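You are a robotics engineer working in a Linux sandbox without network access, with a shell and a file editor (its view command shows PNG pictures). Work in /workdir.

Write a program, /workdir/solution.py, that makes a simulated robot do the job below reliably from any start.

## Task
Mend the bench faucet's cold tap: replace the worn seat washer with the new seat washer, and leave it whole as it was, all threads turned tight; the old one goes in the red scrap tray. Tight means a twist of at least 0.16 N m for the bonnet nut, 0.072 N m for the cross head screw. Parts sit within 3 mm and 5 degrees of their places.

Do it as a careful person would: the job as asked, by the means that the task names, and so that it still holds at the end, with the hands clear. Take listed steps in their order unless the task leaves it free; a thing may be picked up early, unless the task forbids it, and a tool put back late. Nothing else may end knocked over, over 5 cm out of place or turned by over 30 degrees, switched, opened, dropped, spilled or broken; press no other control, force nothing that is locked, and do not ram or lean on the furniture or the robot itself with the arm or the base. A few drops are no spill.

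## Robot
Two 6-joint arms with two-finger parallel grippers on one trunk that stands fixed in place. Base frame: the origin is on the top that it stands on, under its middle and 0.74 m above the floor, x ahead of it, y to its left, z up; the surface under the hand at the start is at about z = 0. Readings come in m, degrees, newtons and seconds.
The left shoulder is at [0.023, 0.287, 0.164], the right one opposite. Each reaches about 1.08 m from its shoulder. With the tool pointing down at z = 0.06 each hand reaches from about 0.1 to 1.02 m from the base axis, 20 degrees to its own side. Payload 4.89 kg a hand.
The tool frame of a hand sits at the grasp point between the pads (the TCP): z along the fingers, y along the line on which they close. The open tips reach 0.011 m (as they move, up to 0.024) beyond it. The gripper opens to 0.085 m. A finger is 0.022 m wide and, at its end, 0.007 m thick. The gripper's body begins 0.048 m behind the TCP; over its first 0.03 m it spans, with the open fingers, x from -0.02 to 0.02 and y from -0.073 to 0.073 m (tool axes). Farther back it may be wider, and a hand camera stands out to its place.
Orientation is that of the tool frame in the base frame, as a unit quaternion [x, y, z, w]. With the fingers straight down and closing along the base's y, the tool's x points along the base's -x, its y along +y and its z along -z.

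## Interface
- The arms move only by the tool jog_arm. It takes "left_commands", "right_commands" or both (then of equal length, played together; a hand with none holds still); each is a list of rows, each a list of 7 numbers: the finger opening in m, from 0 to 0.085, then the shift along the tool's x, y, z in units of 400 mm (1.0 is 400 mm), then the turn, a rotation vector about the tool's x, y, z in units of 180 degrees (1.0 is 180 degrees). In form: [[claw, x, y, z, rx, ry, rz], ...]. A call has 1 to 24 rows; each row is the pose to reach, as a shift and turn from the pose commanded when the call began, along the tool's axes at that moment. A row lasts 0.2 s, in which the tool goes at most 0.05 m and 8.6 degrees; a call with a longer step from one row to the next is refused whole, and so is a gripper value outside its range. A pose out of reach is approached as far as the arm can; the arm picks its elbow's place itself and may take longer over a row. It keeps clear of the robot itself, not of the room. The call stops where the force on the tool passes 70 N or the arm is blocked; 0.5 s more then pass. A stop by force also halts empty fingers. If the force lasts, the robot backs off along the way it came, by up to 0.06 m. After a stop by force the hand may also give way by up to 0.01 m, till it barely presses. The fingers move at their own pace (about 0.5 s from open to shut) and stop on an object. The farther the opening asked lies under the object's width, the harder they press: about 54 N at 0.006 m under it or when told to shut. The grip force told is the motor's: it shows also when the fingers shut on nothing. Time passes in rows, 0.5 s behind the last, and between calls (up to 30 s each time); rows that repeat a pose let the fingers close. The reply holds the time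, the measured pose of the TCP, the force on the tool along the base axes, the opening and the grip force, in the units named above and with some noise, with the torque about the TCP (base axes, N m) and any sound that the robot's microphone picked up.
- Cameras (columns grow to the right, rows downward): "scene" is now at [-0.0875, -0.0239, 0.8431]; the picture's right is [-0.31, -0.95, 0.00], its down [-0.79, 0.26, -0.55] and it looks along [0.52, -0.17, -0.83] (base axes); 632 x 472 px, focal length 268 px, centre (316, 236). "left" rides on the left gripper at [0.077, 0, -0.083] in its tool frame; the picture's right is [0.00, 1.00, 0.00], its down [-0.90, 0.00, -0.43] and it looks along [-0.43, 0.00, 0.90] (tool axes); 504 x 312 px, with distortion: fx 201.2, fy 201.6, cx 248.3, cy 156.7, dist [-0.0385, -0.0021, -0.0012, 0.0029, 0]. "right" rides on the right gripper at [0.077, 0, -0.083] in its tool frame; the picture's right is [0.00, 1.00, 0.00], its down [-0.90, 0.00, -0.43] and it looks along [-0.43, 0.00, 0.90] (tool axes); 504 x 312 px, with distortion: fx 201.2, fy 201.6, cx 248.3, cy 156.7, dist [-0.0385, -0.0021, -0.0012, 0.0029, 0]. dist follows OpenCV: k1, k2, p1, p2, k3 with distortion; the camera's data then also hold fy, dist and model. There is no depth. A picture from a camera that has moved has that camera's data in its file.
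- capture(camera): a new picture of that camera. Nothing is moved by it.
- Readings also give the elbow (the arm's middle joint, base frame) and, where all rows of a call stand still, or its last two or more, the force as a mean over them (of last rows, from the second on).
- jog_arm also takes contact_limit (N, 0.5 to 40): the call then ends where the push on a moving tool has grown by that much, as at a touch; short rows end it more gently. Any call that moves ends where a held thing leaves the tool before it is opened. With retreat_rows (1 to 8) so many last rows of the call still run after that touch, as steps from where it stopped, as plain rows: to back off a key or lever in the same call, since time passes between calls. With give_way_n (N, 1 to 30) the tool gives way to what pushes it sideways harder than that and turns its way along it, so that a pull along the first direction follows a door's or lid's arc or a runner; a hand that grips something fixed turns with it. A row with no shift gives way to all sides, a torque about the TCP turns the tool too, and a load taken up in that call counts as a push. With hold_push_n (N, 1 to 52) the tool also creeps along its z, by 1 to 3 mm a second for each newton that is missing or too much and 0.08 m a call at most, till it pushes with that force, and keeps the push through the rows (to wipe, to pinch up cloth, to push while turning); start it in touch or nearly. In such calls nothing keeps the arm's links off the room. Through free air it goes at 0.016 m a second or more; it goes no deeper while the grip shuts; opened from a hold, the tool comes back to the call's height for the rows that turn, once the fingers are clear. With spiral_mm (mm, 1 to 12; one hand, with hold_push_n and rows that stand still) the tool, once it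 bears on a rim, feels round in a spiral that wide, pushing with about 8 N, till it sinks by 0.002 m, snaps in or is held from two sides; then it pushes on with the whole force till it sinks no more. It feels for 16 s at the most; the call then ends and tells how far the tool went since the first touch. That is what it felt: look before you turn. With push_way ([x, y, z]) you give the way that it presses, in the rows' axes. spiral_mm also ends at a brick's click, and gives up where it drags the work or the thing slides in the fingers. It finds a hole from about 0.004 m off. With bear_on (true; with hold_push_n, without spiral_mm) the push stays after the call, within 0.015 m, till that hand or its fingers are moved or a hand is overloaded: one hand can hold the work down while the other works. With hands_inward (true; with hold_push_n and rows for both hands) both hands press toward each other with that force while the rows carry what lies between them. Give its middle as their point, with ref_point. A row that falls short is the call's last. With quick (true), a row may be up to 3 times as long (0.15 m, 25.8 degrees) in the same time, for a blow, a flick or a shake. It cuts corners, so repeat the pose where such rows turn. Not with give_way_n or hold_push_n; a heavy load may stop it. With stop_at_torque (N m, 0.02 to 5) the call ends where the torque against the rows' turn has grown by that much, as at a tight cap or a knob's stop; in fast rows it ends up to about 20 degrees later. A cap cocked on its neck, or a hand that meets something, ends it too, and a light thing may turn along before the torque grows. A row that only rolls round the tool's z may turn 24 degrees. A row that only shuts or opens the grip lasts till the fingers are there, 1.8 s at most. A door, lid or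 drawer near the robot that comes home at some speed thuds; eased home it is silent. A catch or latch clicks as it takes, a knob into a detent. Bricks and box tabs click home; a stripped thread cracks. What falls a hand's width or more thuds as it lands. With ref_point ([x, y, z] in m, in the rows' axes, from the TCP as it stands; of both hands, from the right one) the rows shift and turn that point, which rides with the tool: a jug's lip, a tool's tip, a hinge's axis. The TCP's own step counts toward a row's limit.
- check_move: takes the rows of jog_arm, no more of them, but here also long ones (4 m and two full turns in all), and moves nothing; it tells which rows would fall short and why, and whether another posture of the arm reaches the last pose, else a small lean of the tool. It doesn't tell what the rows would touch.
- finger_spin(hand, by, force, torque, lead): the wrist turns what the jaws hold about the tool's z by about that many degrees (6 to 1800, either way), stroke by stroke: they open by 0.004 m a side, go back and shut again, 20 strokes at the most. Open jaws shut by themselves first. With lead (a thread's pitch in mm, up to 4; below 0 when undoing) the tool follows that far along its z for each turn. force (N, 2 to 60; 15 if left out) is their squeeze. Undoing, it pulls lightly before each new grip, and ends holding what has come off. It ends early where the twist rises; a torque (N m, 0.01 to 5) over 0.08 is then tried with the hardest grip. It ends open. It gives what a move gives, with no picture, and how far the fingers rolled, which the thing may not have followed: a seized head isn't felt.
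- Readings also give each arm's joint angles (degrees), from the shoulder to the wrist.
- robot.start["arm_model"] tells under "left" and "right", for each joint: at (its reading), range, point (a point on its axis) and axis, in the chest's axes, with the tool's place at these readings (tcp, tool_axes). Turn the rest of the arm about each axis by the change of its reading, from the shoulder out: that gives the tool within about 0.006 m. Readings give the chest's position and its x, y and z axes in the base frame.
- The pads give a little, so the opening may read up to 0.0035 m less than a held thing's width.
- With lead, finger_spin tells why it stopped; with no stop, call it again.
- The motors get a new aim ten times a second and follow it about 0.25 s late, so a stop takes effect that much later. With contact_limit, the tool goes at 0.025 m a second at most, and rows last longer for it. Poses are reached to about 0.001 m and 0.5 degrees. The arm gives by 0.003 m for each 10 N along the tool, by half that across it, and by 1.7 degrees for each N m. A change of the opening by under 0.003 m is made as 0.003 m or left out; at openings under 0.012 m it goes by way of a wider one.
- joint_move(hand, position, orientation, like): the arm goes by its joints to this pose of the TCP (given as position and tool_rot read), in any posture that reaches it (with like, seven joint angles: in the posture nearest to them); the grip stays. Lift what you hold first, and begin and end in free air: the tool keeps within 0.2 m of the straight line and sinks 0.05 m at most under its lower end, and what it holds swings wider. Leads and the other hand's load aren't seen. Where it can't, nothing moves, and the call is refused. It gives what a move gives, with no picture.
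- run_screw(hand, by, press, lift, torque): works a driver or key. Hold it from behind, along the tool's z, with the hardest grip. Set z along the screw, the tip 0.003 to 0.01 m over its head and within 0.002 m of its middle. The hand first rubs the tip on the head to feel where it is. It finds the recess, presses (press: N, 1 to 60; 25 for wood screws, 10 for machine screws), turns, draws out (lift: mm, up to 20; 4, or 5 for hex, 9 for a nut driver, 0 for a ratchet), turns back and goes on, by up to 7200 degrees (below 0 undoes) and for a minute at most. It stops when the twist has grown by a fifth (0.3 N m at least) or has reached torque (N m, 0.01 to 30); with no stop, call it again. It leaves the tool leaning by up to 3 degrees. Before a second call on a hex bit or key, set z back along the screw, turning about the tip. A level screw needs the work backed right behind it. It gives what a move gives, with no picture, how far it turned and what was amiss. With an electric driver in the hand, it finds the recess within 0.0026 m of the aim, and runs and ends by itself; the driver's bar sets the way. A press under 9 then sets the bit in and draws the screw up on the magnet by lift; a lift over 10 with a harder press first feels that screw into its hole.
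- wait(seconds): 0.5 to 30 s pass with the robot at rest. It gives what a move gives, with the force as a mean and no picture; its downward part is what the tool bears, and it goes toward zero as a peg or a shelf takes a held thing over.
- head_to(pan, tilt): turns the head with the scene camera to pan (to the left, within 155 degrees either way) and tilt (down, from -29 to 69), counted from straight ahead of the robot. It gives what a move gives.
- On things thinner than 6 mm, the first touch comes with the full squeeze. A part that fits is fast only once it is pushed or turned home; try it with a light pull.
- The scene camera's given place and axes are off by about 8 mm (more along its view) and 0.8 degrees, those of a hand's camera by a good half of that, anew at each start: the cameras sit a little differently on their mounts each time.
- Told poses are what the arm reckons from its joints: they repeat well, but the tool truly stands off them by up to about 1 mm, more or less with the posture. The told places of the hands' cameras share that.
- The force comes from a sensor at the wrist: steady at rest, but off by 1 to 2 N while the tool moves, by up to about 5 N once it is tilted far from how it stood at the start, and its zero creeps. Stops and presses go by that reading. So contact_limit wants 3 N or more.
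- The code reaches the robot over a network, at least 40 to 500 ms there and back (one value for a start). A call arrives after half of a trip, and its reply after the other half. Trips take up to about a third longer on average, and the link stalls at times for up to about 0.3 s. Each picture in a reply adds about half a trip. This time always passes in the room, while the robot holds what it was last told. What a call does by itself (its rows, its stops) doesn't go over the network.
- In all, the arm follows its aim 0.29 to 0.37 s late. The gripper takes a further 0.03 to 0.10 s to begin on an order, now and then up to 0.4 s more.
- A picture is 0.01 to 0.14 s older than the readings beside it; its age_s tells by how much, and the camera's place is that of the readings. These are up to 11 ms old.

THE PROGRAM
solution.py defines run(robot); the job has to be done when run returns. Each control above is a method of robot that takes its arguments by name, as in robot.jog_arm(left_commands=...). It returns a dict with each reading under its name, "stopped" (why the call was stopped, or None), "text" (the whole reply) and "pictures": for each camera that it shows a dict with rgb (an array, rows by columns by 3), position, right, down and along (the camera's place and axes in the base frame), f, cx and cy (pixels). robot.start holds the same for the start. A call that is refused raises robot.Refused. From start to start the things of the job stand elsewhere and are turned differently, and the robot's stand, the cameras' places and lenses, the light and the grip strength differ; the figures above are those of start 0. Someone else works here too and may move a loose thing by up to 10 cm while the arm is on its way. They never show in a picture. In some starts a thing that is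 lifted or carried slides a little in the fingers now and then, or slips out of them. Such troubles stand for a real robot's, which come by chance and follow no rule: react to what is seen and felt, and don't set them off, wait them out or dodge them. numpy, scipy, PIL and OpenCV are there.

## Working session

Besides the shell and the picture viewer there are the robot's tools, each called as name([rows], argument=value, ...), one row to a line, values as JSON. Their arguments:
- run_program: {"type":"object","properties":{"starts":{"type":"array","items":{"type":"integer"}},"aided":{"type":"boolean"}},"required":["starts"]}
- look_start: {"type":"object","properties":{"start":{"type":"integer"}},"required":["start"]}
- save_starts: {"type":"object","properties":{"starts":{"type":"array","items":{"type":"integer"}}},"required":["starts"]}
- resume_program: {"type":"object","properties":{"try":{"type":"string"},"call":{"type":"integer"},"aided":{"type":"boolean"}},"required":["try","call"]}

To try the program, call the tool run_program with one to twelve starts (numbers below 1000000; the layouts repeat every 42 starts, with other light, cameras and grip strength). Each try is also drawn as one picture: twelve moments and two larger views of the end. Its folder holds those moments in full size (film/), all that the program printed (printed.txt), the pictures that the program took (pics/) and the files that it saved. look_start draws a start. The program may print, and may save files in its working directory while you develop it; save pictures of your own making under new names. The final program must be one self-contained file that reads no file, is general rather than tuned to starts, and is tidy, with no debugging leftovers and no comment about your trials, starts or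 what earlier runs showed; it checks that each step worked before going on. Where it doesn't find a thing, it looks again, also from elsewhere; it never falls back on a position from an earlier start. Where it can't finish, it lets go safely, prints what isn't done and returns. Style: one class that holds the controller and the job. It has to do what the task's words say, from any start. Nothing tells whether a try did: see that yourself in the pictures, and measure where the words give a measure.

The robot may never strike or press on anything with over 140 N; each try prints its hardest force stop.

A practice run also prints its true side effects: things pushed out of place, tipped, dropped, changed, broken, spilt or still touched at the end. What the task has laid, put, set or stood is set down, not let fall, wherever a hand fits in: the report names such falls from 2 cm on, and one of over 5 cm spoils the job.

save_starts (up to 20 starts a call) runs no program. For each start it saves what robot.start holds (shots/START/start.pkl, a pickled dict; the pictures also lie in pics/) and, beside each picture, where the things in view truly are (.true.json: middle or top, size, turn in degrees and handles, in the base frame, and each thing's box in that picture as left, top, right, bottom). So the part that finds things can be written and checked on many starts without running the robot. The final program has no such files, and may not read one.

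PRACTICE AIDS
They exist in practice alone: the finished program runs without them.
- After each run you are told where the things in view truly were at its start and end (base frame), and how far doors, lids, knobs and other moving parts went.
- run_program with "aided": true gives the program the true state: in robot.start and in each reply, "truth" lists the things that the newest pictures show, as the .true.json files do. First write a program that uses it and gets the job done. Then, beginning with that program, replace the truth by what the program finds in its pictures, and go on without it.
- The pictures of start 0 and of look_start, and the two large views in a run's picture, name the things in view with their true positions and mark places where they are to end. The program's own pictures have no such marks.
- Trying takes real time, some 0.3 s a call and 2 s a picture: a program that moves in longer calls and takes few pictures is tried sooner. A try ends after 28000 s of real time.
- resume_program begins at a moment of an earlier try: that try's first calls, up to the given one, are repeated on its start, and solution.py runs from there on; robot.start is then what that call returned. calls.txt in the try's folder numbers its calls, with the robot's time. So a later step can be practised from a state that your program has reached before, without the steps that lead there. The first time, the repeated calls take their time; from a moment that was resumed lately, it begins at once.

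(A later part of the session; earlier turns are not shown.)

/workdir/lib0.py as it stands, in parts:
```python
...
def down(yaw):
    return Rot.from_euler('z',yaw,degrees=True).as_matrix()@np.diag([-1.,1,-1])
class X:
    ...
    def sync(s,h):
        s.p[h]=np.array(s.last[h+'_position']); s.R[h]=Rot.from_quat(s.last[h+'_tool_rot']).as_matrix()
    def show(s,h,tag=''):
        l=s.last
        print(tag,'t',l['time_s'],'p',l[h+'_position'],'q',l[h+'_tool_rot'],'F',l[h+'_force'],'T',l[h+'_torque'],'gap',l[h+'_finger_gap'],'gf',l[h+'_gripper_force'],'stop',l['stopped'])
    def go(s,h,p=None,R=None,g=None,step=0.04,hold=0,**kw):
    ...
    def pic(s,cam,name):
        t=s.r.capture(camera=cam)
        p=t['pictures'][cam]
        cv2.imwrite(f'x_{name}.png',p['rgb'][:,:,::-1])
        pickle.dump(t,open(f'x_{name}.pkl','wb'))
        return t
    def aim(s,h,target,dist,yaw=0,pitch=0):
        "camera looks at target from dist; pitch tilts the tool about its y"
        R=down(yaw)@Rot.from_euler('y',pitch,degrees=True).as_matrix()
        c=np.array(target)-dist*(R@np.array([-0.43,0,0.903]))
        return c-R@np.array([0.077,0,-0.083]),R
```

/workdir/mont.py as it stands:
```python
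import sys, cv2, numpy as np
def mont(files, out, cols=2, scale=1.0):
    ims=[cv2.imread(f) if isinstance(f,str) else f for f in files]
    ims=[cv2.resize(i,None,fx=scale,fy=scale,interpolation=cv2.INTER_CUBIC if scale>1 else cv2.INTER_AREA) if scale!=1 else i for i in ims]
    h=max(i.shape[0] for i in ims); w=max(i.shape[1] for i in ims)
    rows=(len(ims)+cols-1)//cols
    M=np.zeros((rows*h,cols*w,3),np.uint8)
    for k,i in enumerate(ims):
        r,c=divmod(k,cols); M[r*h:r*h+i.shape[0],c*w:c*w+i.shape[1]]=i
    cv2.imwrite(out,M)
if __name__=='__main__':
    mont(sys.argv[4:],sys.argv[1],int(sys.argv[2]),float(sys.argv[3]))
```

View /workdir/v/m.png

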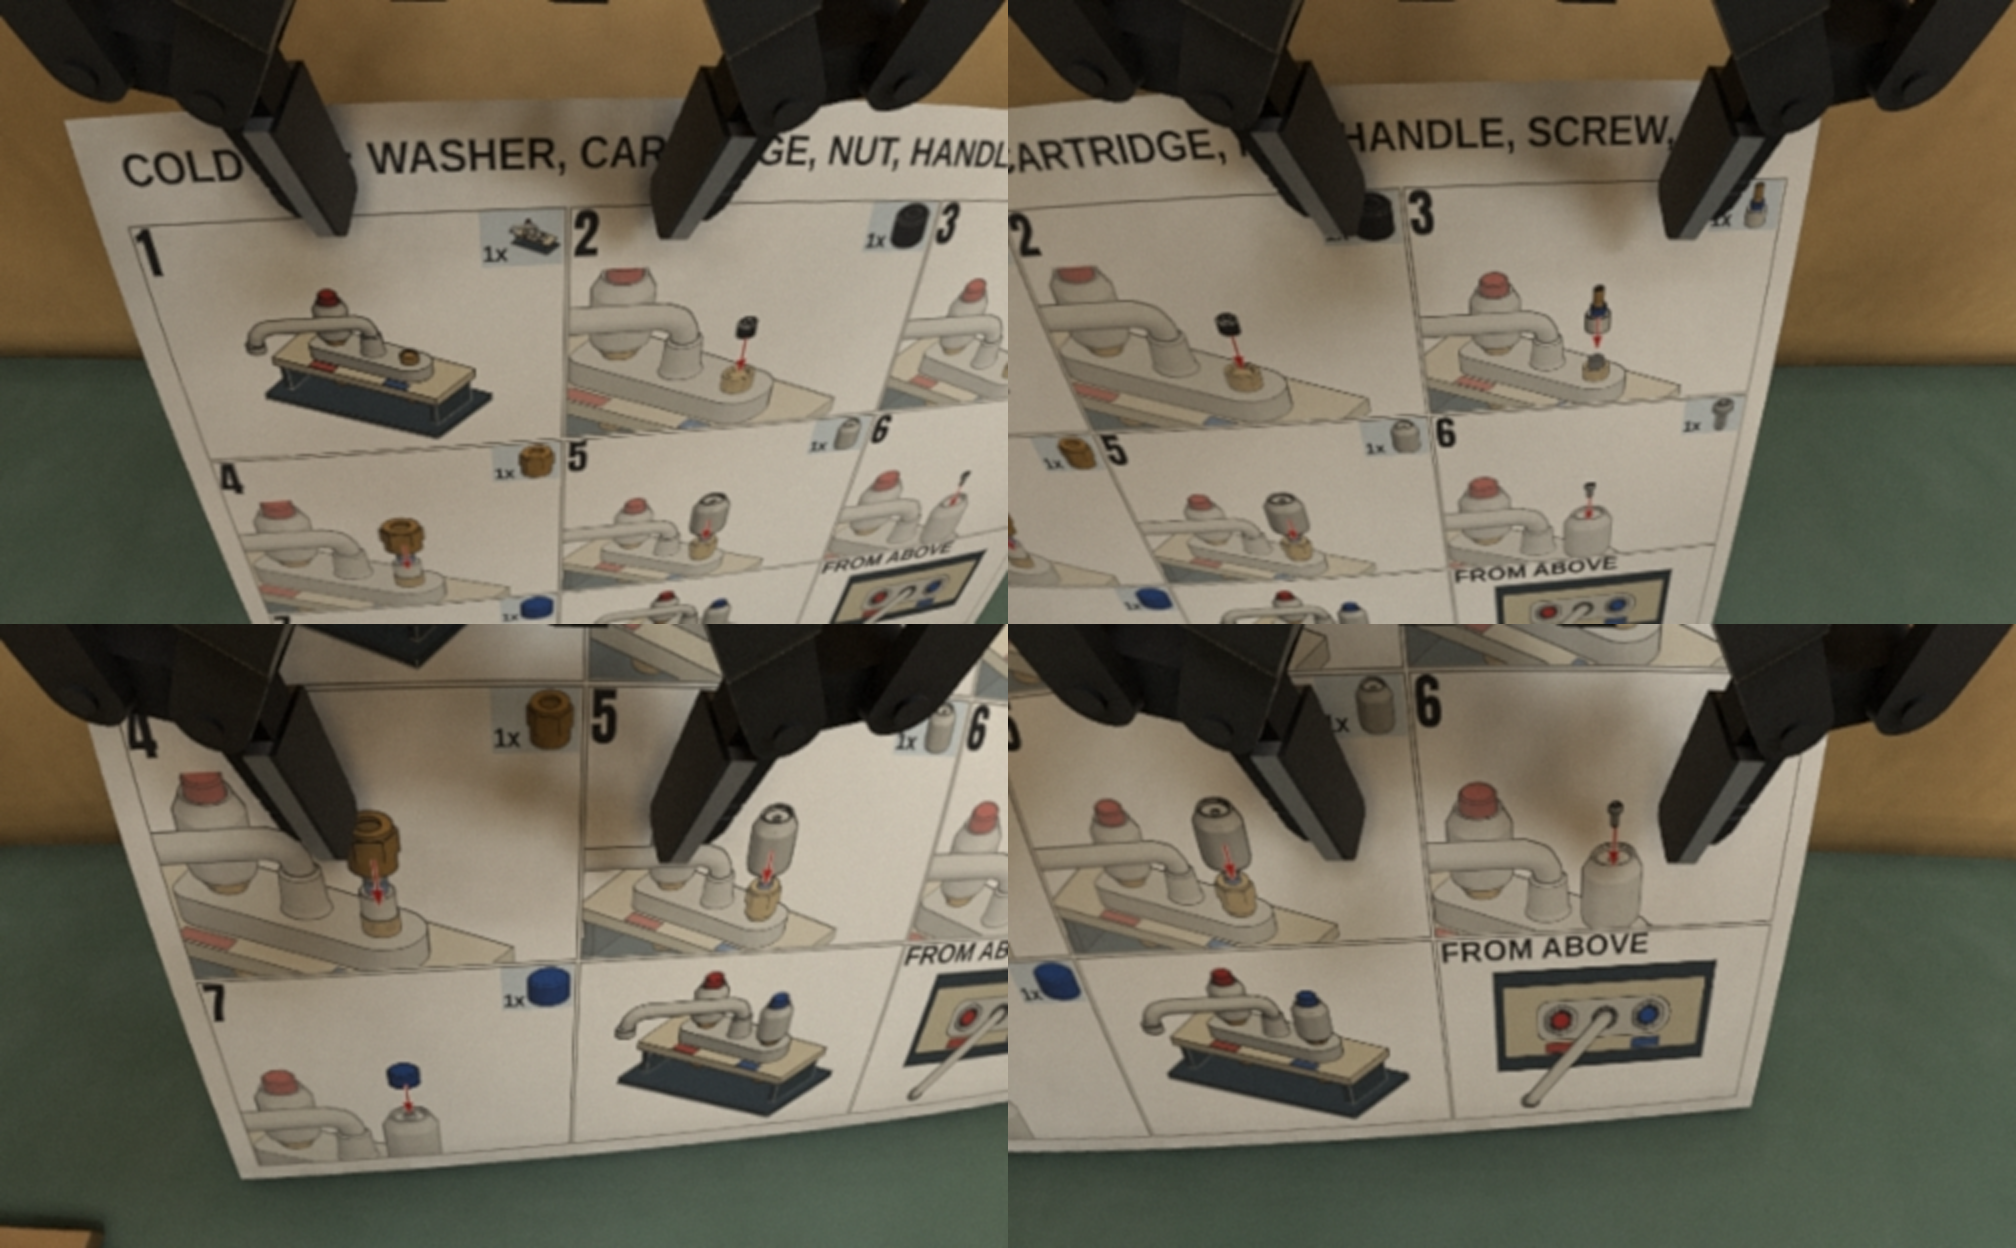

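View /workdir/v/m2.png

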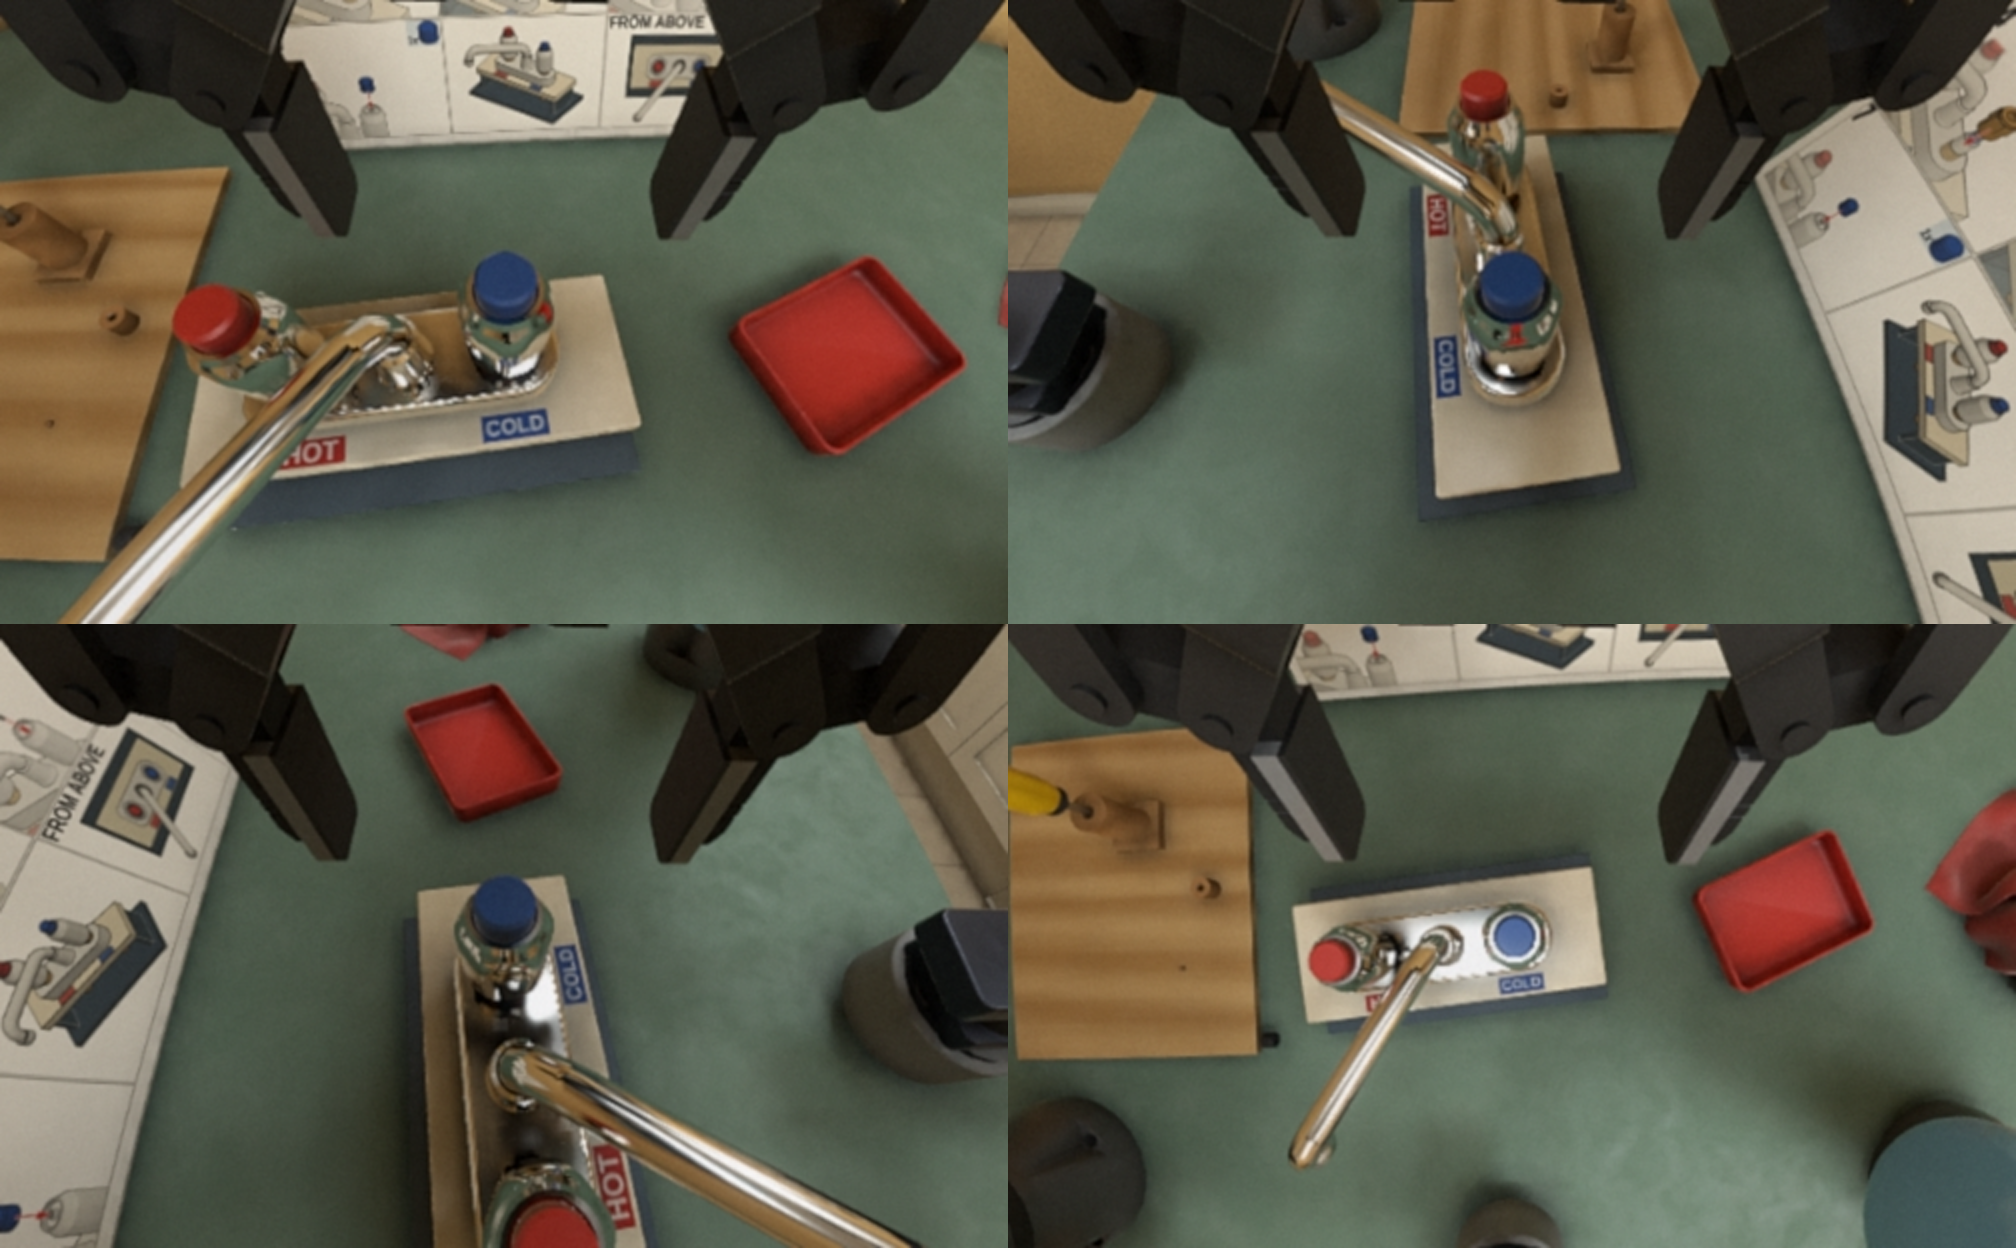

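View /workdir/v/m3.png

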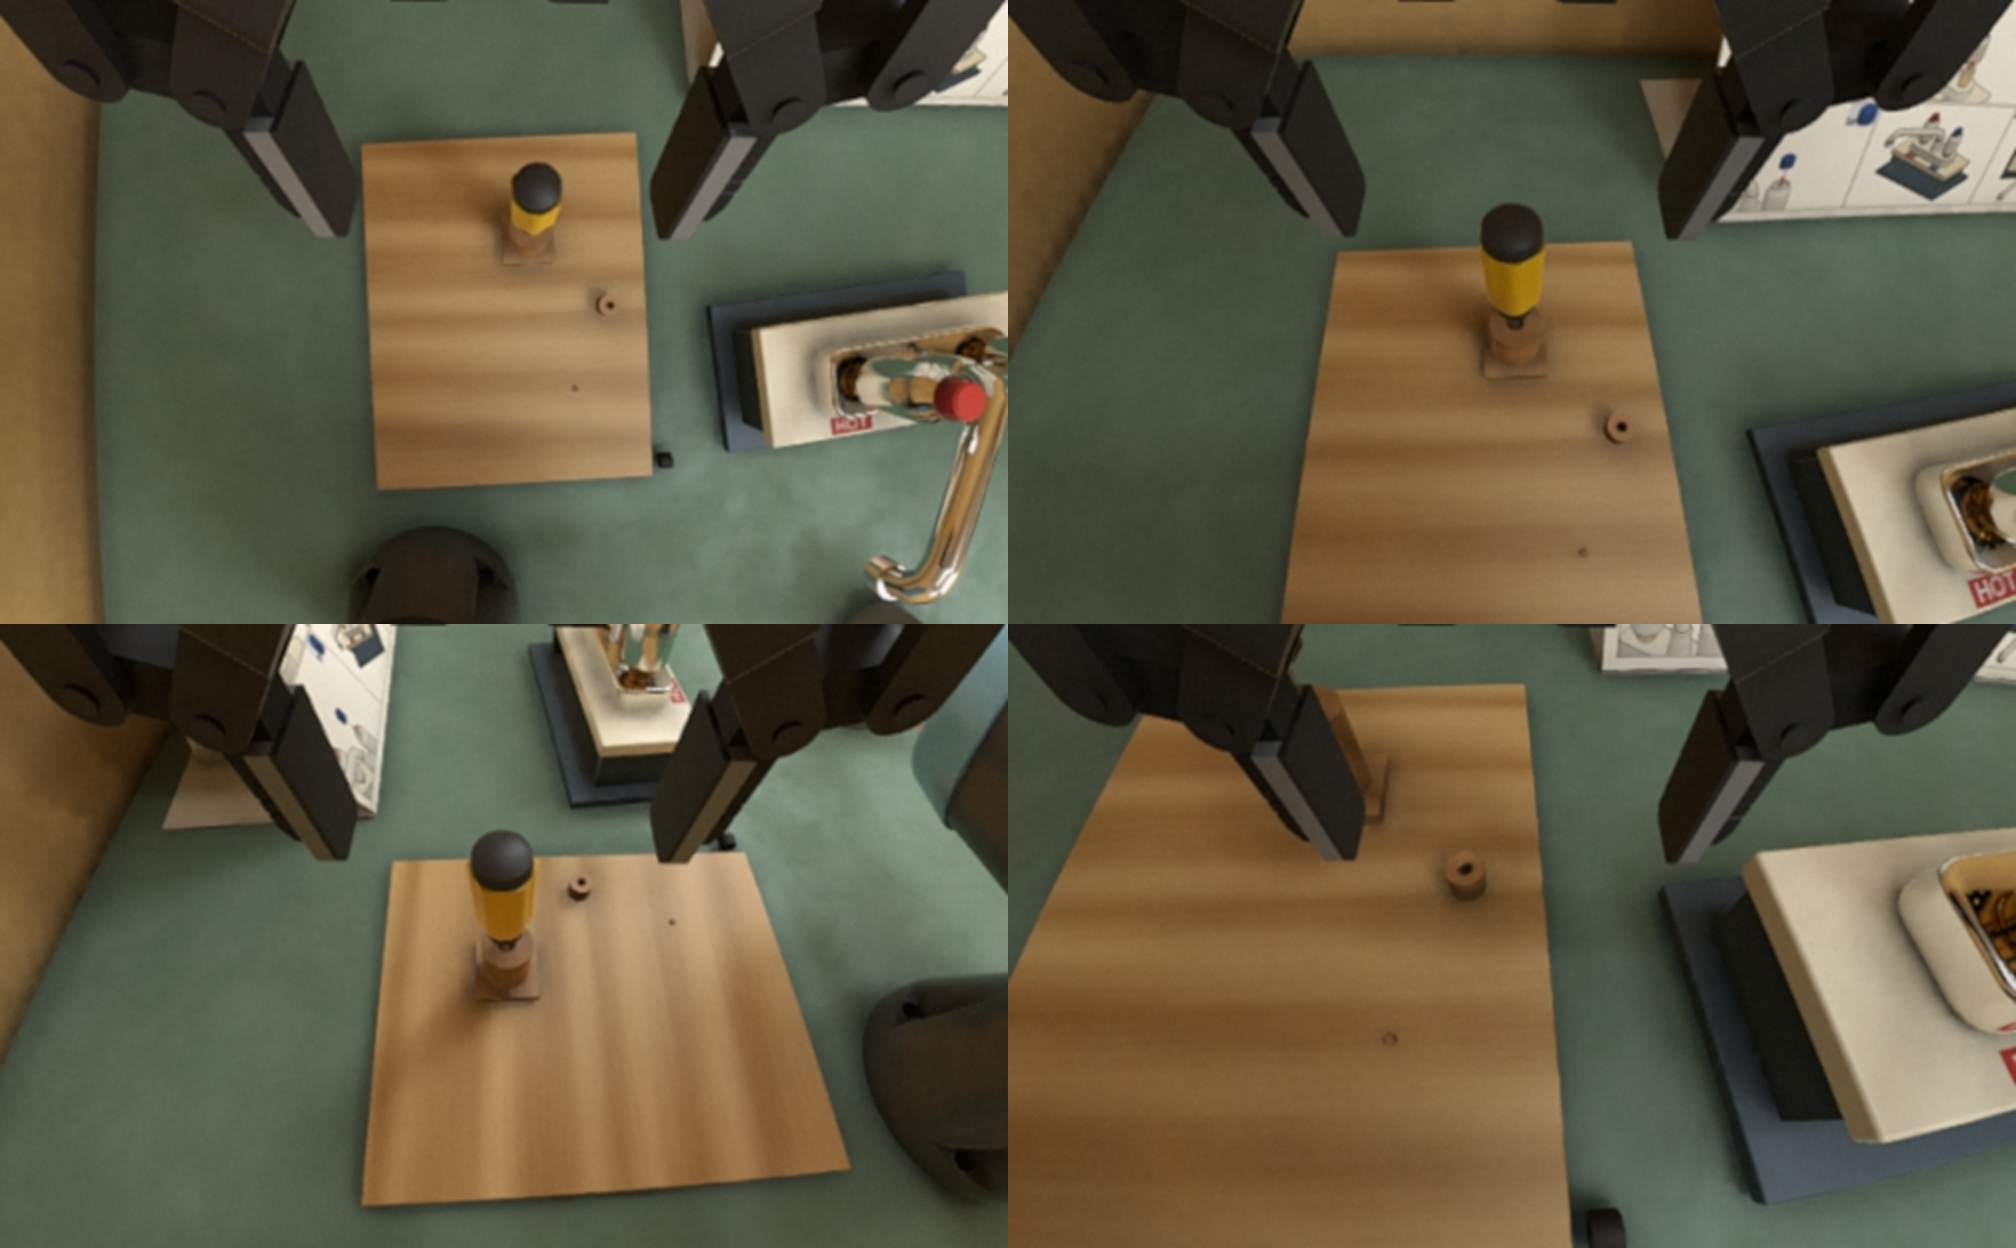

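```bash
cd /workdir; cat >> lib0.py <<'EOF'
def tip(g): return 0.011+np.sqrt(0.0575**2-(g/2-0.0055)**2)-0.044
def tr(t,names=None):
    for o in t.get('truth',[]):
        if o['name'] in ('faucet leaflet','red shop towel','scrap'): continue
        if names and not any(n in o['name'] for n in names): continue
        print('    ',o['name'],o.get('centre'),o.get('size'),o.get('yaw'),o.get('tilt'),o.get('foot_top_z'),{k:v for k,v in o.items() if k not in('name','centre','size','yaw','tilt','foot_top_z','box')} or '')
def extra(t):
    keys=[k for k in t if not k.startswith(('left_','right_','chest','head','pictures','truth','text','time_s','stopped')) and 'joints allow' not in k]
    print('   extra',{k:t[k] for k in keys})
EOF
cat lib0.py > solution.py; cat >> solution.py <<'EOF'
def run(robot):
    x=X(robot); h='left'
    H=np.array([0.308,-0.040,0.0]); Z=np.array([0,0,1.])
    p,R=x.aim('right',H+0.125*Z,0.19,90,-50)
    x.go('right',[p[0],p[1]-0.05,0.35],R); x.go('right',p,R); x.show('right'); print(x.last['right_joint angles'])
    t=x.pic('right','r0'); tr(t)
    # tip heights on the table
    for g in (0.085,0.04,0.022,0.008):
        x.go(h,[0.44,0.15,0.06],down(0),g,hold=3); x.go(h,[0.44,0.15,0.03])
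        x.go(h,[0.44,0.15,0.0],step=0.002,contact_limit=4); x.show(h,f'touch {g} {tip(g):.4f}')
        x.last=robot.wait(seconds=0.5); x.show(h)
    x.go(h,[0.44,0.15,0.25],g=0.04)
    x.go(h,H+0.25*Z); x.go(h,H+0.19*Z); t=x.pic(h,'l0')
    x.go(h,H+(0.1415+tip(0.022))*Z,hold=2); x.show(h); x.pic('right','r1')
    x.go(h,g=0.016,hold=3); x.show(h,'grip'); x.pic('right','r2'); x.pic(h,'l1')
    for k in range(8):
        x.go(h,x.p[h]+0.002*Z,hold=1); x.show(h,'pull'); extra(x.last)
    t=x.pic('right','r3'); tr(t)
    x.go(h,x.p[h]+0.02*Z,hold=1); t=x.pic('right','r4'); tr(t)
    P=np.array([0.44,0.15,0])
    x.go(h,P+0.2*Z); x.go(h,P+0.035*Z)
    x.go(h,P+0.02*Z,step=0.002,contact_limit=4); x.show(h,'down')
    x.go(h,g=0.035,hold=2); x.go(h,P+0.07*Z); t=x.pic(h,'l2'); tr(t)
    x.go(h,P+0.22*Z,g=0.06)
    for i,(yaw,pitch,d) in enumerate([(0,0,0.14),(0,25,0.135)]):
        p,R=x.aim(h,H+0.14*Z,d,yaw,pitch); x.go(h,[p[0],p[1],0.22],R); x.go(h,p,R,hold=2); t=x.pic(h,f'top{i}'); tr(t)
    x.go(h,H+0.25*Z,down(0))
EOF
```

```text
(no output)
```

run_program(starts=[4], aided=true)

```text
start 4: the program ran to its end; ended at 64 s after 53 calls; force stops 0; side effects: none; picture: runs/005_start4/film.png
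truly, at the start (base frame, m): bench faucet middle [0.301, 0.018, 0.077], turned -114.0 degrees; new seat washer middle [0.24, 0.387, 0.015], turned 81.0 degrees; fluted cold handle middle [0.308, -0.04, 0.116], turned -114.0 degrees; blue button cap middle [0.308, -0.04, 0.144], turned -114.0 degrees; scrap top [0.31, -0.283, 0.004], turned -103.0 degrees; faucet leaflet middle [0.616, 0.075, 0.133], turned -90.0 degrees; short cross screwdriver middle [0.376, 0.357, 0.086], turned -80.0 degrees; red scrap tray middle [0.31, -0.283, 0.011], turned -103.0 degrees
truly, at the end (base frame, m): bench faucet middle [0.301, 0.018, 0.077], turned -114.0 degrees; fluted cold handle middle [0.308, -0.04, 0.116], turned -114.0 degrees; blue button cap middle [0.441, 0.149, 0.007], turned -114.0 degrees; bonnet nut middle [0.308, -0.04, 0.099], turned -114.0 degrees; cross head screw middle [0.308, -0.04, 0.133], turned -114.0 degrees; scrap top [0.31, -0.283, 0.004], turned -103.0 degrees; red scrap tray middle [0.31, -0.283, 0.011], turned -103.0 degrees; faucet leaflet middle [0.616, 0.075, 0.133], turned -90.0 degrees; short cross screwdriver middle [0.376, 0.357, 0.086], turned -80.0 degrees; red shop towel middle [0.323, -0.524, 0.018], its own corners [[0.279, -0.515, 0.001], [0.243, -0.582, 0.015], [0.361, -0.673, 0.003], [0.341, -0.397, 0.001]], 33% lying open
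017, 0.154] 
     faucet parts board [0.312, 0.366, 0.03] [0.24, 0.3, 0.059] -80.0 0 [0.0, 0.059] 
down t 51.9 p [0.4403, 0.15, 0.0291] q [0.0, 1.0, -0.001, 0.0] F [0.0, 0.1, 0.7] T [-0.04, -0.03, 0.02] gap 0.0221 gf 20.2 stop stopped in row 5 (left hand): the force on the tool changed by as much as was asked; the commanded pose now lies on the row's line, as far along as the tool got
     bench faucet [0.301, 0.018, 0.077] [0.25, 0.188, 0.155] -114.0 0 [0.0, 0.155] 
     fluted cold handle [0.308, -0.04, 0.116] [0.04, 0.04, 0.048] -114.0 0 [0.092, 0.14] 
     blue button cap [0.441, 0.149, 0.007] [0.022, 0.022, 0.014] -114.0 0 [0.0, 0.014] 
     bonnet nut [0.308, -0.04, 0.099] [0.028, 0.032, 0.026] -114.0 0 [0.086, 0.113] 
     cross head screw [0.308, -0.04, 0.133] [0.009, 0.009, 0.015] -114.0 0 [0.126, 0.141] 
     short cross screwdriver [0.376, 0.357, 0.086] [0.03, 0.027, 0.137] -80.0 1 [0.017, 0.154] 
     red scrap tray [0.31, -0.283, 0.011] [0.14, 0.1, 0.022] -103.0 0 [0.0, 0.022] 
     faucet parts board [0.312, 0.366, 0.03] [0.24, 0.3, 0.059] -80.0 0 [0.0, 0.059] 
     bench faucet [0.301, 0.018, 0.077] [0.25, 0.188, 0.155] -114.0 0 [0.0, 0.155] 
     fluted cold handle [0.308, -0.04, 0.116] [0.04, 0.04, 0.048] -114.0 0 [0.092, 0.14] 
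     blue button cap [0.441, 0.149, 0.007] [0.022, 0.022, 0.014] -114.0 0 [0.0, 0.014] 
     bonnet nut [0.308, -0.04, 0.099] [0.028, 0.032, 0.026] -114.0 0 [0.086, 0.113] 
     cross head screw [0.308, -0.04, 0.133] [0.009, 0.009, 0.015] -114.0 0 [0.126, 0.141] 
     red scrap tray [0.31, -0.283, 0.011] [0.14, 0.1, 0.022] -103.0 0 [0.0, 0.022] 
     short cross screwdriver [0.376, 0.357, 0.086] [0.03, 0.027, 0.137] -80.0 1 [0.017, 0.154] 
     faucet parts board [0.312, 0.366, 0.03] [0.24, 0.3, 0.059] -80.0 0 [0.0, 0.059] 
     bench faucet [0.301, 0.018, 0.077] [0.25, 0.188, 0.155] -114.0 0 [0.0, 0.155] 
     fluted cold handle [0.308, -0.04, 0.116] [0.04, 0.04, 0.048] -114.0 0 [0.092, 0.14] 
     blue button cap [0.441, 0.149, 0.007] [0.022, 0.022, 0.014] -114.0 0 [0.0, 0.014] 
     bonnet nut [0.308, -0.04, 0.099] [0.028, 0.032, 0.026] -114.0 0 [0.086, 0.113] 
     cross head screw [0.308, -0.04, 0.133] [0.009, 0.009, 0.015] -114.0 0 [0.126, 0.141] 
     red scrap tray [0.31, -0.283, 0.011] [0.14, 0.1, 0.022] -103.0 0 [0.0, 0.022] 
     short cross screwdriver [0.376, 0.357, 0.086] [0.03, 0.027, 0.137] -80.0 1 [0.017, 0.154] 
     faucet parts board [0.312, 0.366, 0.03] [0.24, 0.3, 0.059] -80.0 0 [0.0, 0.059]
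```

```bash
cd /workdir; grep -v "^     " runs/005_start4/printed.txt | cut -c1-170; python3 -c "
import cv2
from mont import mont
d='runs/005_start4/'
mont([cv2.imread(d+f'x_{i}.png')[::-1,::-1][60:260,152:352].copy() for i in ('r0','r2','r4','l1','top0','top1')],'v/m.png',3,3)
"
```

```text
 t 4.9 p [0.3085, -0.111, 0.1788] q [-0.64, 0.641, 0.3, 0.299] F [1.3, -1.6, 0.8] T [0.09, 0.09, 0.12] gap 0.0852 gf 0.0 stop None
[-2.5, -26.8, 0.0, 148.1, 118.2, 39.9, -93.9]
touch 0.085 0.0110 t 11.7 p [0.4402, 0.15, 0.0169] q [0.0, 1.0, 0.0, -0.001] F [0.1, 0.1, 0.0] T [-0.02, 0.0, 0.01] gap 0.0852 gf 0.3 stop stopped in row 9 (left hand): t
 t 12.8 p [0.4402, 0.15, 0.0169] q [0.0, 1.0, 0.001, -0.001] F [0.0, 0.8, 0.4] T [-0.12, -0.01, 0.0] gap 0.0852 gf 0.3 stop None
touch 0.04 0.0226 t 17.1 p [0.439, 0.1499, 0.0225] q [0.0, 1.0, 0.0, 0.0] F [0.4, -0.5, 1.0] T [0.04, 0.07, 0.03] gap 0.0403 gf 0.2 stop stopped in row 6 (left hand): the
 t 18.2 p [0.4391, 0.15, 0.0225] q [0.0, 1.0, -0.001, 0.0] F [-0.1, -0.1, 0.5] T [0.01, 0.02, 0.05] gap 0.0403 gf 0.0 stop None
touch 0.022 0.0242 t 22.2 p [0.4397, 0.1502, 0.024] q [0.0, 1.0, 0.0, 0.0] F [-0.1, -0.4, 0.6] T [0.05, 0.0, 0.02] gap 0.0223 gf 0.2 stop stopped in row 5 (left hand): th
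 t 23.3 p [0.4398, 0.1502, 0.024] q [0.0, 1.0, -0.001, 0.0] F [0.2, -0.1, 0.4] T [-0.01, 0.04, 0.02] gap 0.0223 gf 0.1 stop None
touch 0.008 0.0245 t 27.2 p [0.4405, 0.1502, 0.0241] q [0.0, 1.0, 0.0, 0.0] F [0.0, 0.2, 0.7] T [-0.04, -0.02, 0.01] gap 0.0084 gf 0.0 stop stopped in row 5 (left hand): 
 t 28.3 p [0.4405, 0.1502, 0.0241] q [0.0, 1.0, -0.001, 0.0] F [0.2, 0.4, 0.0] T [-0.06, 0.03, 0.02] gap 0.0089 gf 0.0 stop None
 t 34.6 p [0.3074, -0.04, 0.1658] q [0.0, 1.0, 0.0, 0.0] F [0.1, -0.8, 0.4] T [0.1, 0.0, 0.01] gap 0.0408 gf 0.2 stop None
grip t 36.5 p [0.3075, -0.0396, 0.166] q [0.0, 1.0, 0.001, 0.0] F [0.1, 2.3, 0.6] T [0.07, -0.03, 0.01] gap 0.0221 gf 20.0 stop None
pull t 37.8 p [0.3078, -0.0398, 0.1667] q [-0.001, 1.0, 0.002, 0.0] F [-0.7, 3.3, -0.9] T [0.13, -0.01, 0.01] gap 0.0221 gf 19.6 stop None
   extra {}
pull t 38.9 p [0.3079, -0.0402, 0.1699] q [0.0, 1.0, -0.001, 0.0] F [0.0, -0.4, -0.6] T [0.05, 0.0, 0.0] gap 0.0221 gf 19.8 stop None
   extra {}
pull t 40.0 p [0.3077, -0.04, 0.1719] q [0.0, 1.0, -0.001, 0.0] F [0.2, -0.6, -0.7] T [0.08, 0.03, 0.01] gap 0.0221 gf 19.4 stop None
   extra {}
pull t 41.0 p [0.308, -0.04, 0.174] q [0.0, 1.0, 0.0, 0.0] F [-0.1, -0.2, -0.4] T [0.01, 0.0, 0.0] gap 0.0221 gf 19.5 stop None
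   extra {}
pull t 42.1 p [0.3079, -0.04, 0.1758] q [0.0, 1.0, 0.0, 0.0] F [-0.1, -0.4, -0.8] T [0.04, -0.01, 0.0] gap 0.0221 gf 20.0 stop None
   extra {}
pull t 43.2 p [0.308, -0.0398, 0.1779] q [0.0, 1.0, 0.0, 0.0] F [-0.1, -0.1, -0.8] T [0.0, 0.0, 0.0] gap 0.0221 gf 19.9 stop None
   extra {}
pull t 44.3 p [0.3077, -0.0399, 0.1798] q [0.0, 1.0, -0.001, 0.0] F [-0.5, -0.6, -0.2] T [0.07, -0.06, 0.0] gap 0.0221 gf 19.8 stop None
   extra {}
pull t 45.3 p [0.3077, -0.0398, 0.1818] q [0.0, 1.0, -0.001, 0.0] F [0.2, 0.1, -1.0] T [-0.03, 0.02, 0.0] gap 0.0221 gf 19.9 stop None
   extra {}
down t 51.9 p [0.4403, 0.15, 0.0291] q [0.0, 1.0, -0.001, 0.0] F [0.0, 0.1, 0.7] T [-0.04, -0.03, 0.02] gap 0.0221 gf 20.2 stop stopped in row 5 (left hand): the force on
```

View /workdir/v/m.png

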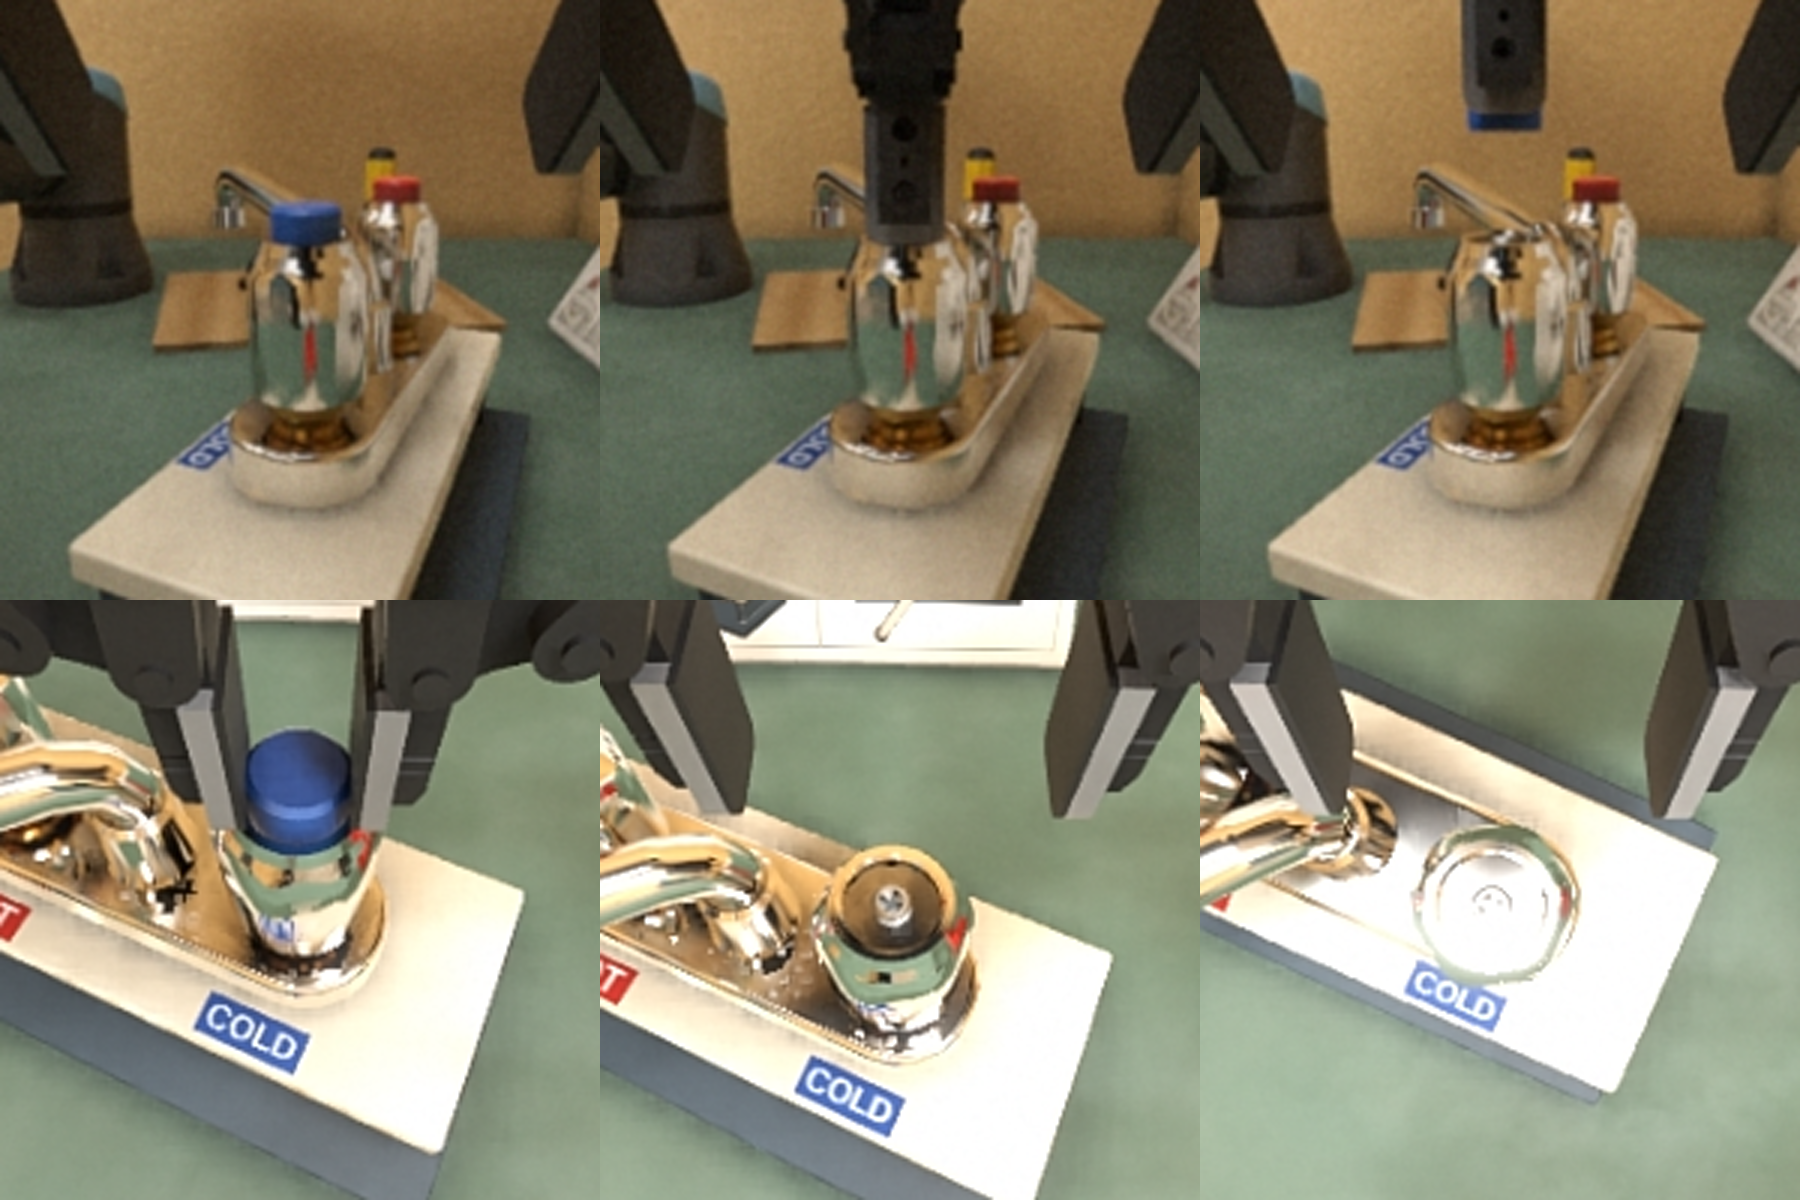

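```bash
cd /workdir; cat lib0.py > solution.py; cat >> solution.py <<'EOF'
def run(robot):
    x=X(robot); h='left'
    H=np.array([0.308,-0.040,0.0]); Z=np.array([0,0,1.])
    S=np.array([0.376,0.357,0])
    x.go(h,S+0.22*Z,down(-20),0.05); x.go(h,S+0.19*Z,hold=2); x.pic(h,'s0')
    x.go(h,S+0.124*Z,hold=2); x.show(h); x.pic(h,'s1')
    x.go(h,g=0.0,hold=4); x.show(h,'grip'); t=x.pic(h,'s2'); tr(t,['driver'])
    x.go(h,S+0.19*Z,step=0.015); x.show(h,'lift'); t=x.pic(h,'s3'); tr(t,['driver'])
    x.go(h,S+0.29*Z); x.go(h,H+0.29*Z,down(0)); x.go(h,H+(0.141+0.107+0.006)*Z,hold=2); x.show(h)
    t=x.pic(h,'s4'); tr(t,['driver','screw']); x.pic('right','r0')
    for k in range(2):
        x.last=robot.run_screw(hand=h,by=-1080,press=10,lift=4); x.show(h); extra(x.last); print(x.last['text'][:400])
        t=x.pic('right',f'r{k+1}'); tr(t,['driver','screw','handle'])
    x.sync(h); x.go(h,x.p[h]+0.02*Z,step=0.005); t=x.pic('right',f'r3'); tr(t,['driver','screw','handle']); x.pic(h,'s5')
EOF
```

```text
(no output)
```

resume_program(try="005_start4", call=53, aided=true)

```text
start 4: the program ran to its end; ended at 191 s after 21 calls; force stops 0; side effects: bf driver is still touched; picture: runs/006_start4/film.png
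truly, at the start (base frame, m): bench faucet middle [0.301, 0.018, 0.077], turned -114.0 degrees; new seat washer middle [0.24, 0.387, 0.015], turned 81.0 degrees; fluted cold handle middle [0.308, -0.04, 0.116], turned -114.0 degrees; blue button cap middle [0.308, -0.04, 0.144], turned -114.0 degrees; scrap top [0.31, -0.283, 0.004], turned -103.0 degrees; faucet leaflet middle [0.616, 0.075, 0.133], turned -90.0 degrees; short cross screwdriver middle [0.376, 0.357, 0.086], turned -80.0 degrees; red scrap tray middle [0.31, -0.283, 0.011], turned -103.0 degrees
truly, at the end (base frame, m): bench faucet middle [0.301, 0.018, 0.077], turned -114.0 degrees; fluted cold handle middle [0.308, -0.04, 0.116], turned -114.0 degrees; blue button cap middle [0.441, 0.149, 0.007], turned -114.0 degrees; bonnet nut middle [0.308, -0.04, 0.099], turned -114.0 degrees; cross head screw middle [0.308, -0.04, 0.136], turned -150.0 degrees; scrap top [0.31, -0.283, 0.004], turned -103.0 degrees; short cross screwdriver middle [0.308, -0.04, 0.235], turned 25.0 degrees; red scrap tray middle [0.31, -0.283, 0.011], turned -103.0 degrees; faucet leaflet middle [0.616, 0.075, 0.133], turned -90.0 degrees; red shop towel middle [0.323, -0.524, 0.018], its own corners [[0.279, -0.515, 0.001], [0.243, -0.582, 0.015], [0.361, -0.673, 0.003], [0.341, -0.397, 0.001]], 33% lying open
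76, 0.3574, 0.1901] q [0.173, 0.985, 0.0, 0.001] F [0.2, -0.2, -1.1] T [0.02, 0.02, 0.02] gap 0.0259 gf 39.0 stop None
     short cross screwdriver [0.376, 0.357, 0.151] [0.03, 0.027, 0.137] -80.0 1 [0.082, 0.22] 
 t 79.8 p [0.3076, -0.0398, 0.2536] q [0.001, 1.0, 0.001, 0.0] F [-0.6, 0.1, -0.9] T [-0.03, -0.11, 0.01] gap 0.0259 gf 39.0 stop None
     cross head screw [0.308, -0.04, 0.133] [0.009, 0.009, 0.015] -114.0 0 [0.126, 0.141] 
     short cross screwdriver [0.307, -0.041, 0.215] [0.03, 0.027, 0.137] -60.0 1 [0.146, 0.283] 
 t 138.5 p [0.3073, -0.038, 0.2519] q [-0.69, 0.724, 0.008, 0.006] F [-0.7, -0.6, -0.8] T [0.09, -0.11, 0.0] gap 0.0259 gf 39.0 stop None
   extra {'turned': -686.0}
time_s: 138.5
left_position: [0.3073, -0.038, 0.2519]
left_tool_rot: [-0.69, 0.724, 0.008, 0.006]
left_force: [-0.7, -0.6, -0.8]
left_torque: [0.09, -0.11, 0.0]
left_finger_gap: 0.0259
left_gripper_force: 39.0
left_joint angles: [47.0, 3.6, 0.0, 100.1, 102.8, 90.6, 134.4]
left_elbow: [0.0731, 0.3961, 0.588]
right_position: [0.3084, -0.1114, 0.1789]
right_tool_rot: [-0.639, 0.642, 0.3, 0.299]
right
     fluted cold handle [0.308, -0.04, 0.116] [0.04, 0.04, 0.048] -114.0 0 [0.092, 0.14] 
     cross head screw [0.308, -0.04, 0.135] [0.009, 0.009, 0.015] 122.0 0 [0.127, 0.142] 
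     short cross screwdriver [0.307, -0.039, 0.213] [0.03, 0.027, 0.137] 27.0 0 [0.145, 0.282] 
 t 188.5 p [0.308, -0.0392, 0.2535] q [-0.674, 0.738, 0.009, 0.005] F [-0.9, 0.9, -1.5] T [-0.15, -0.14, 0.0] gap 0.0259 gf 38.7 stop None
   extra {'turned': -876.0}
time_s: 188.5
left_position: [0.308, -0.0392, 0.2535]
left_tool_rot: [-0.674, 0.738, 0.009, 0.005]
left_force: [-0.9, 0.9, -1.5]
left_torque: [-0.15, -0.14, 0.0]
left_finger_gap: 0.0259
left_gripper_force: 38.7
left_joint angles: [47.0, 3.8, 0.0, 99.6, 102.3, 90.6, 131.9]
left_elbow: [0.074, 0.3948, 0.5881]
right_position: [0.3084, -0.1114, 0.1789]
right_tool_rot: [-0.639, 0.642, 0.3, 0.299]
right
     fluted cold handle [0.308, -0.04, 0.116] [0.04, 0.04, 0.048] -114.0 0 [0.092, 0.14] 
     cross head screw [0.308, -0.04, 0.136] [0.009, 0.009, 0.015] -150.0 0 [0.129, 0.144] 
     short cross screwdriver [0.308, -0.04, 0.215] [0.03, 0.027, 0.137] 25.0 0 [0.146, 0.283] 
     fluted cold handle [0.308, -0.04, 0.116] [0.04, 0.04, 0.048] -114.0 0 [0.092, 0.14] 
     cross head screw [0.308, -0.04, 0.136] [0.009, 0.009, 0.015] -150.0 0 [0.129, 0.144] 
     short cross screwdriver [0.308, -0.04, 0.235] [0.03, 0.027, 0.137] 25.0 0 [0.166, 0.304]
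```

```bash
cd /workdir; grep -v "^left_\|^right" runs/006_start4/printed.txt | cut -c1-170 | head -8; cat runs/006_start4/calls.txt | tail -8; python3 -c "
import cv2
from mont import mont
d='runs/006_start4/'
mont([cv2.imread(d+f'x_{i}.png')[::-1,::-1][60:260,152:352].copy() for i in ('s0','s2','s3','s4','r0','r3')],'v/m.png',3,2.5)
"
```

```text
 t 70.0 p [0.3755, 0.3576, 0.1243] q [0.173, 0.985, 0.0, 0.001] F [-0.1, -0.2, -0.3] T [0.01, -0.03, 0.02] gap 0.0497 gf 0.0 stop None
grip t 72.2 p [0.3755, 0.3575, 0.1244] q [0.173, 0.985, -0.001, 0.001] F [-0.1, 0.0, 0.3] T [-0.05, -0.02, 0.02] gap 0.0259 gf 38.9 stop None
     short cross screwdriver [0.376, 0.357, 0.086] [0.03, 0.027, 0.137] -80.0 1 [0.017, 0.154] 
lift t 74.0 p [0.376, 0.3574, 0.1901] q [0.173, 0.985, 0.0, 0.001] F [0.2, -0.2, -1.1] T [0.02, 0.02, 0.02] gap 0.0259 gf 39.0 stop None
     short cross screwdriver [0.376, 0.357, 0.151] [0.03, 0.027, 0.137] -80.0 1 [0.082, 0.22] 
 t 79.8 p [0.3076, -0.0398, 0.2536] q [0.001, 1.0, 0.001, 0.0] F [-0.6, 0.1, -0.9] T [-0.03, -0.11, 0.01] gap 0.0259 gf 39.0 stop None
     cross head screw [0.308, -0.04, 0.133] [0.009, 0.009, 0.015] -114.0 0 [0.126, 0.141] 
     short cross screwdriver [0.307, -0.041, 0.215] [0.03, 0.027, 0.137] -60.0 1 [0.146, 0.283] 
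67 80.0 s capture
68 138.5 s run_screw
69 138.6 s capture
70 188.5 s run_screw
71 188.6 s capture
72 190.3 s jog_arm
73 190.4 s capture
74 190.5 s capture
```

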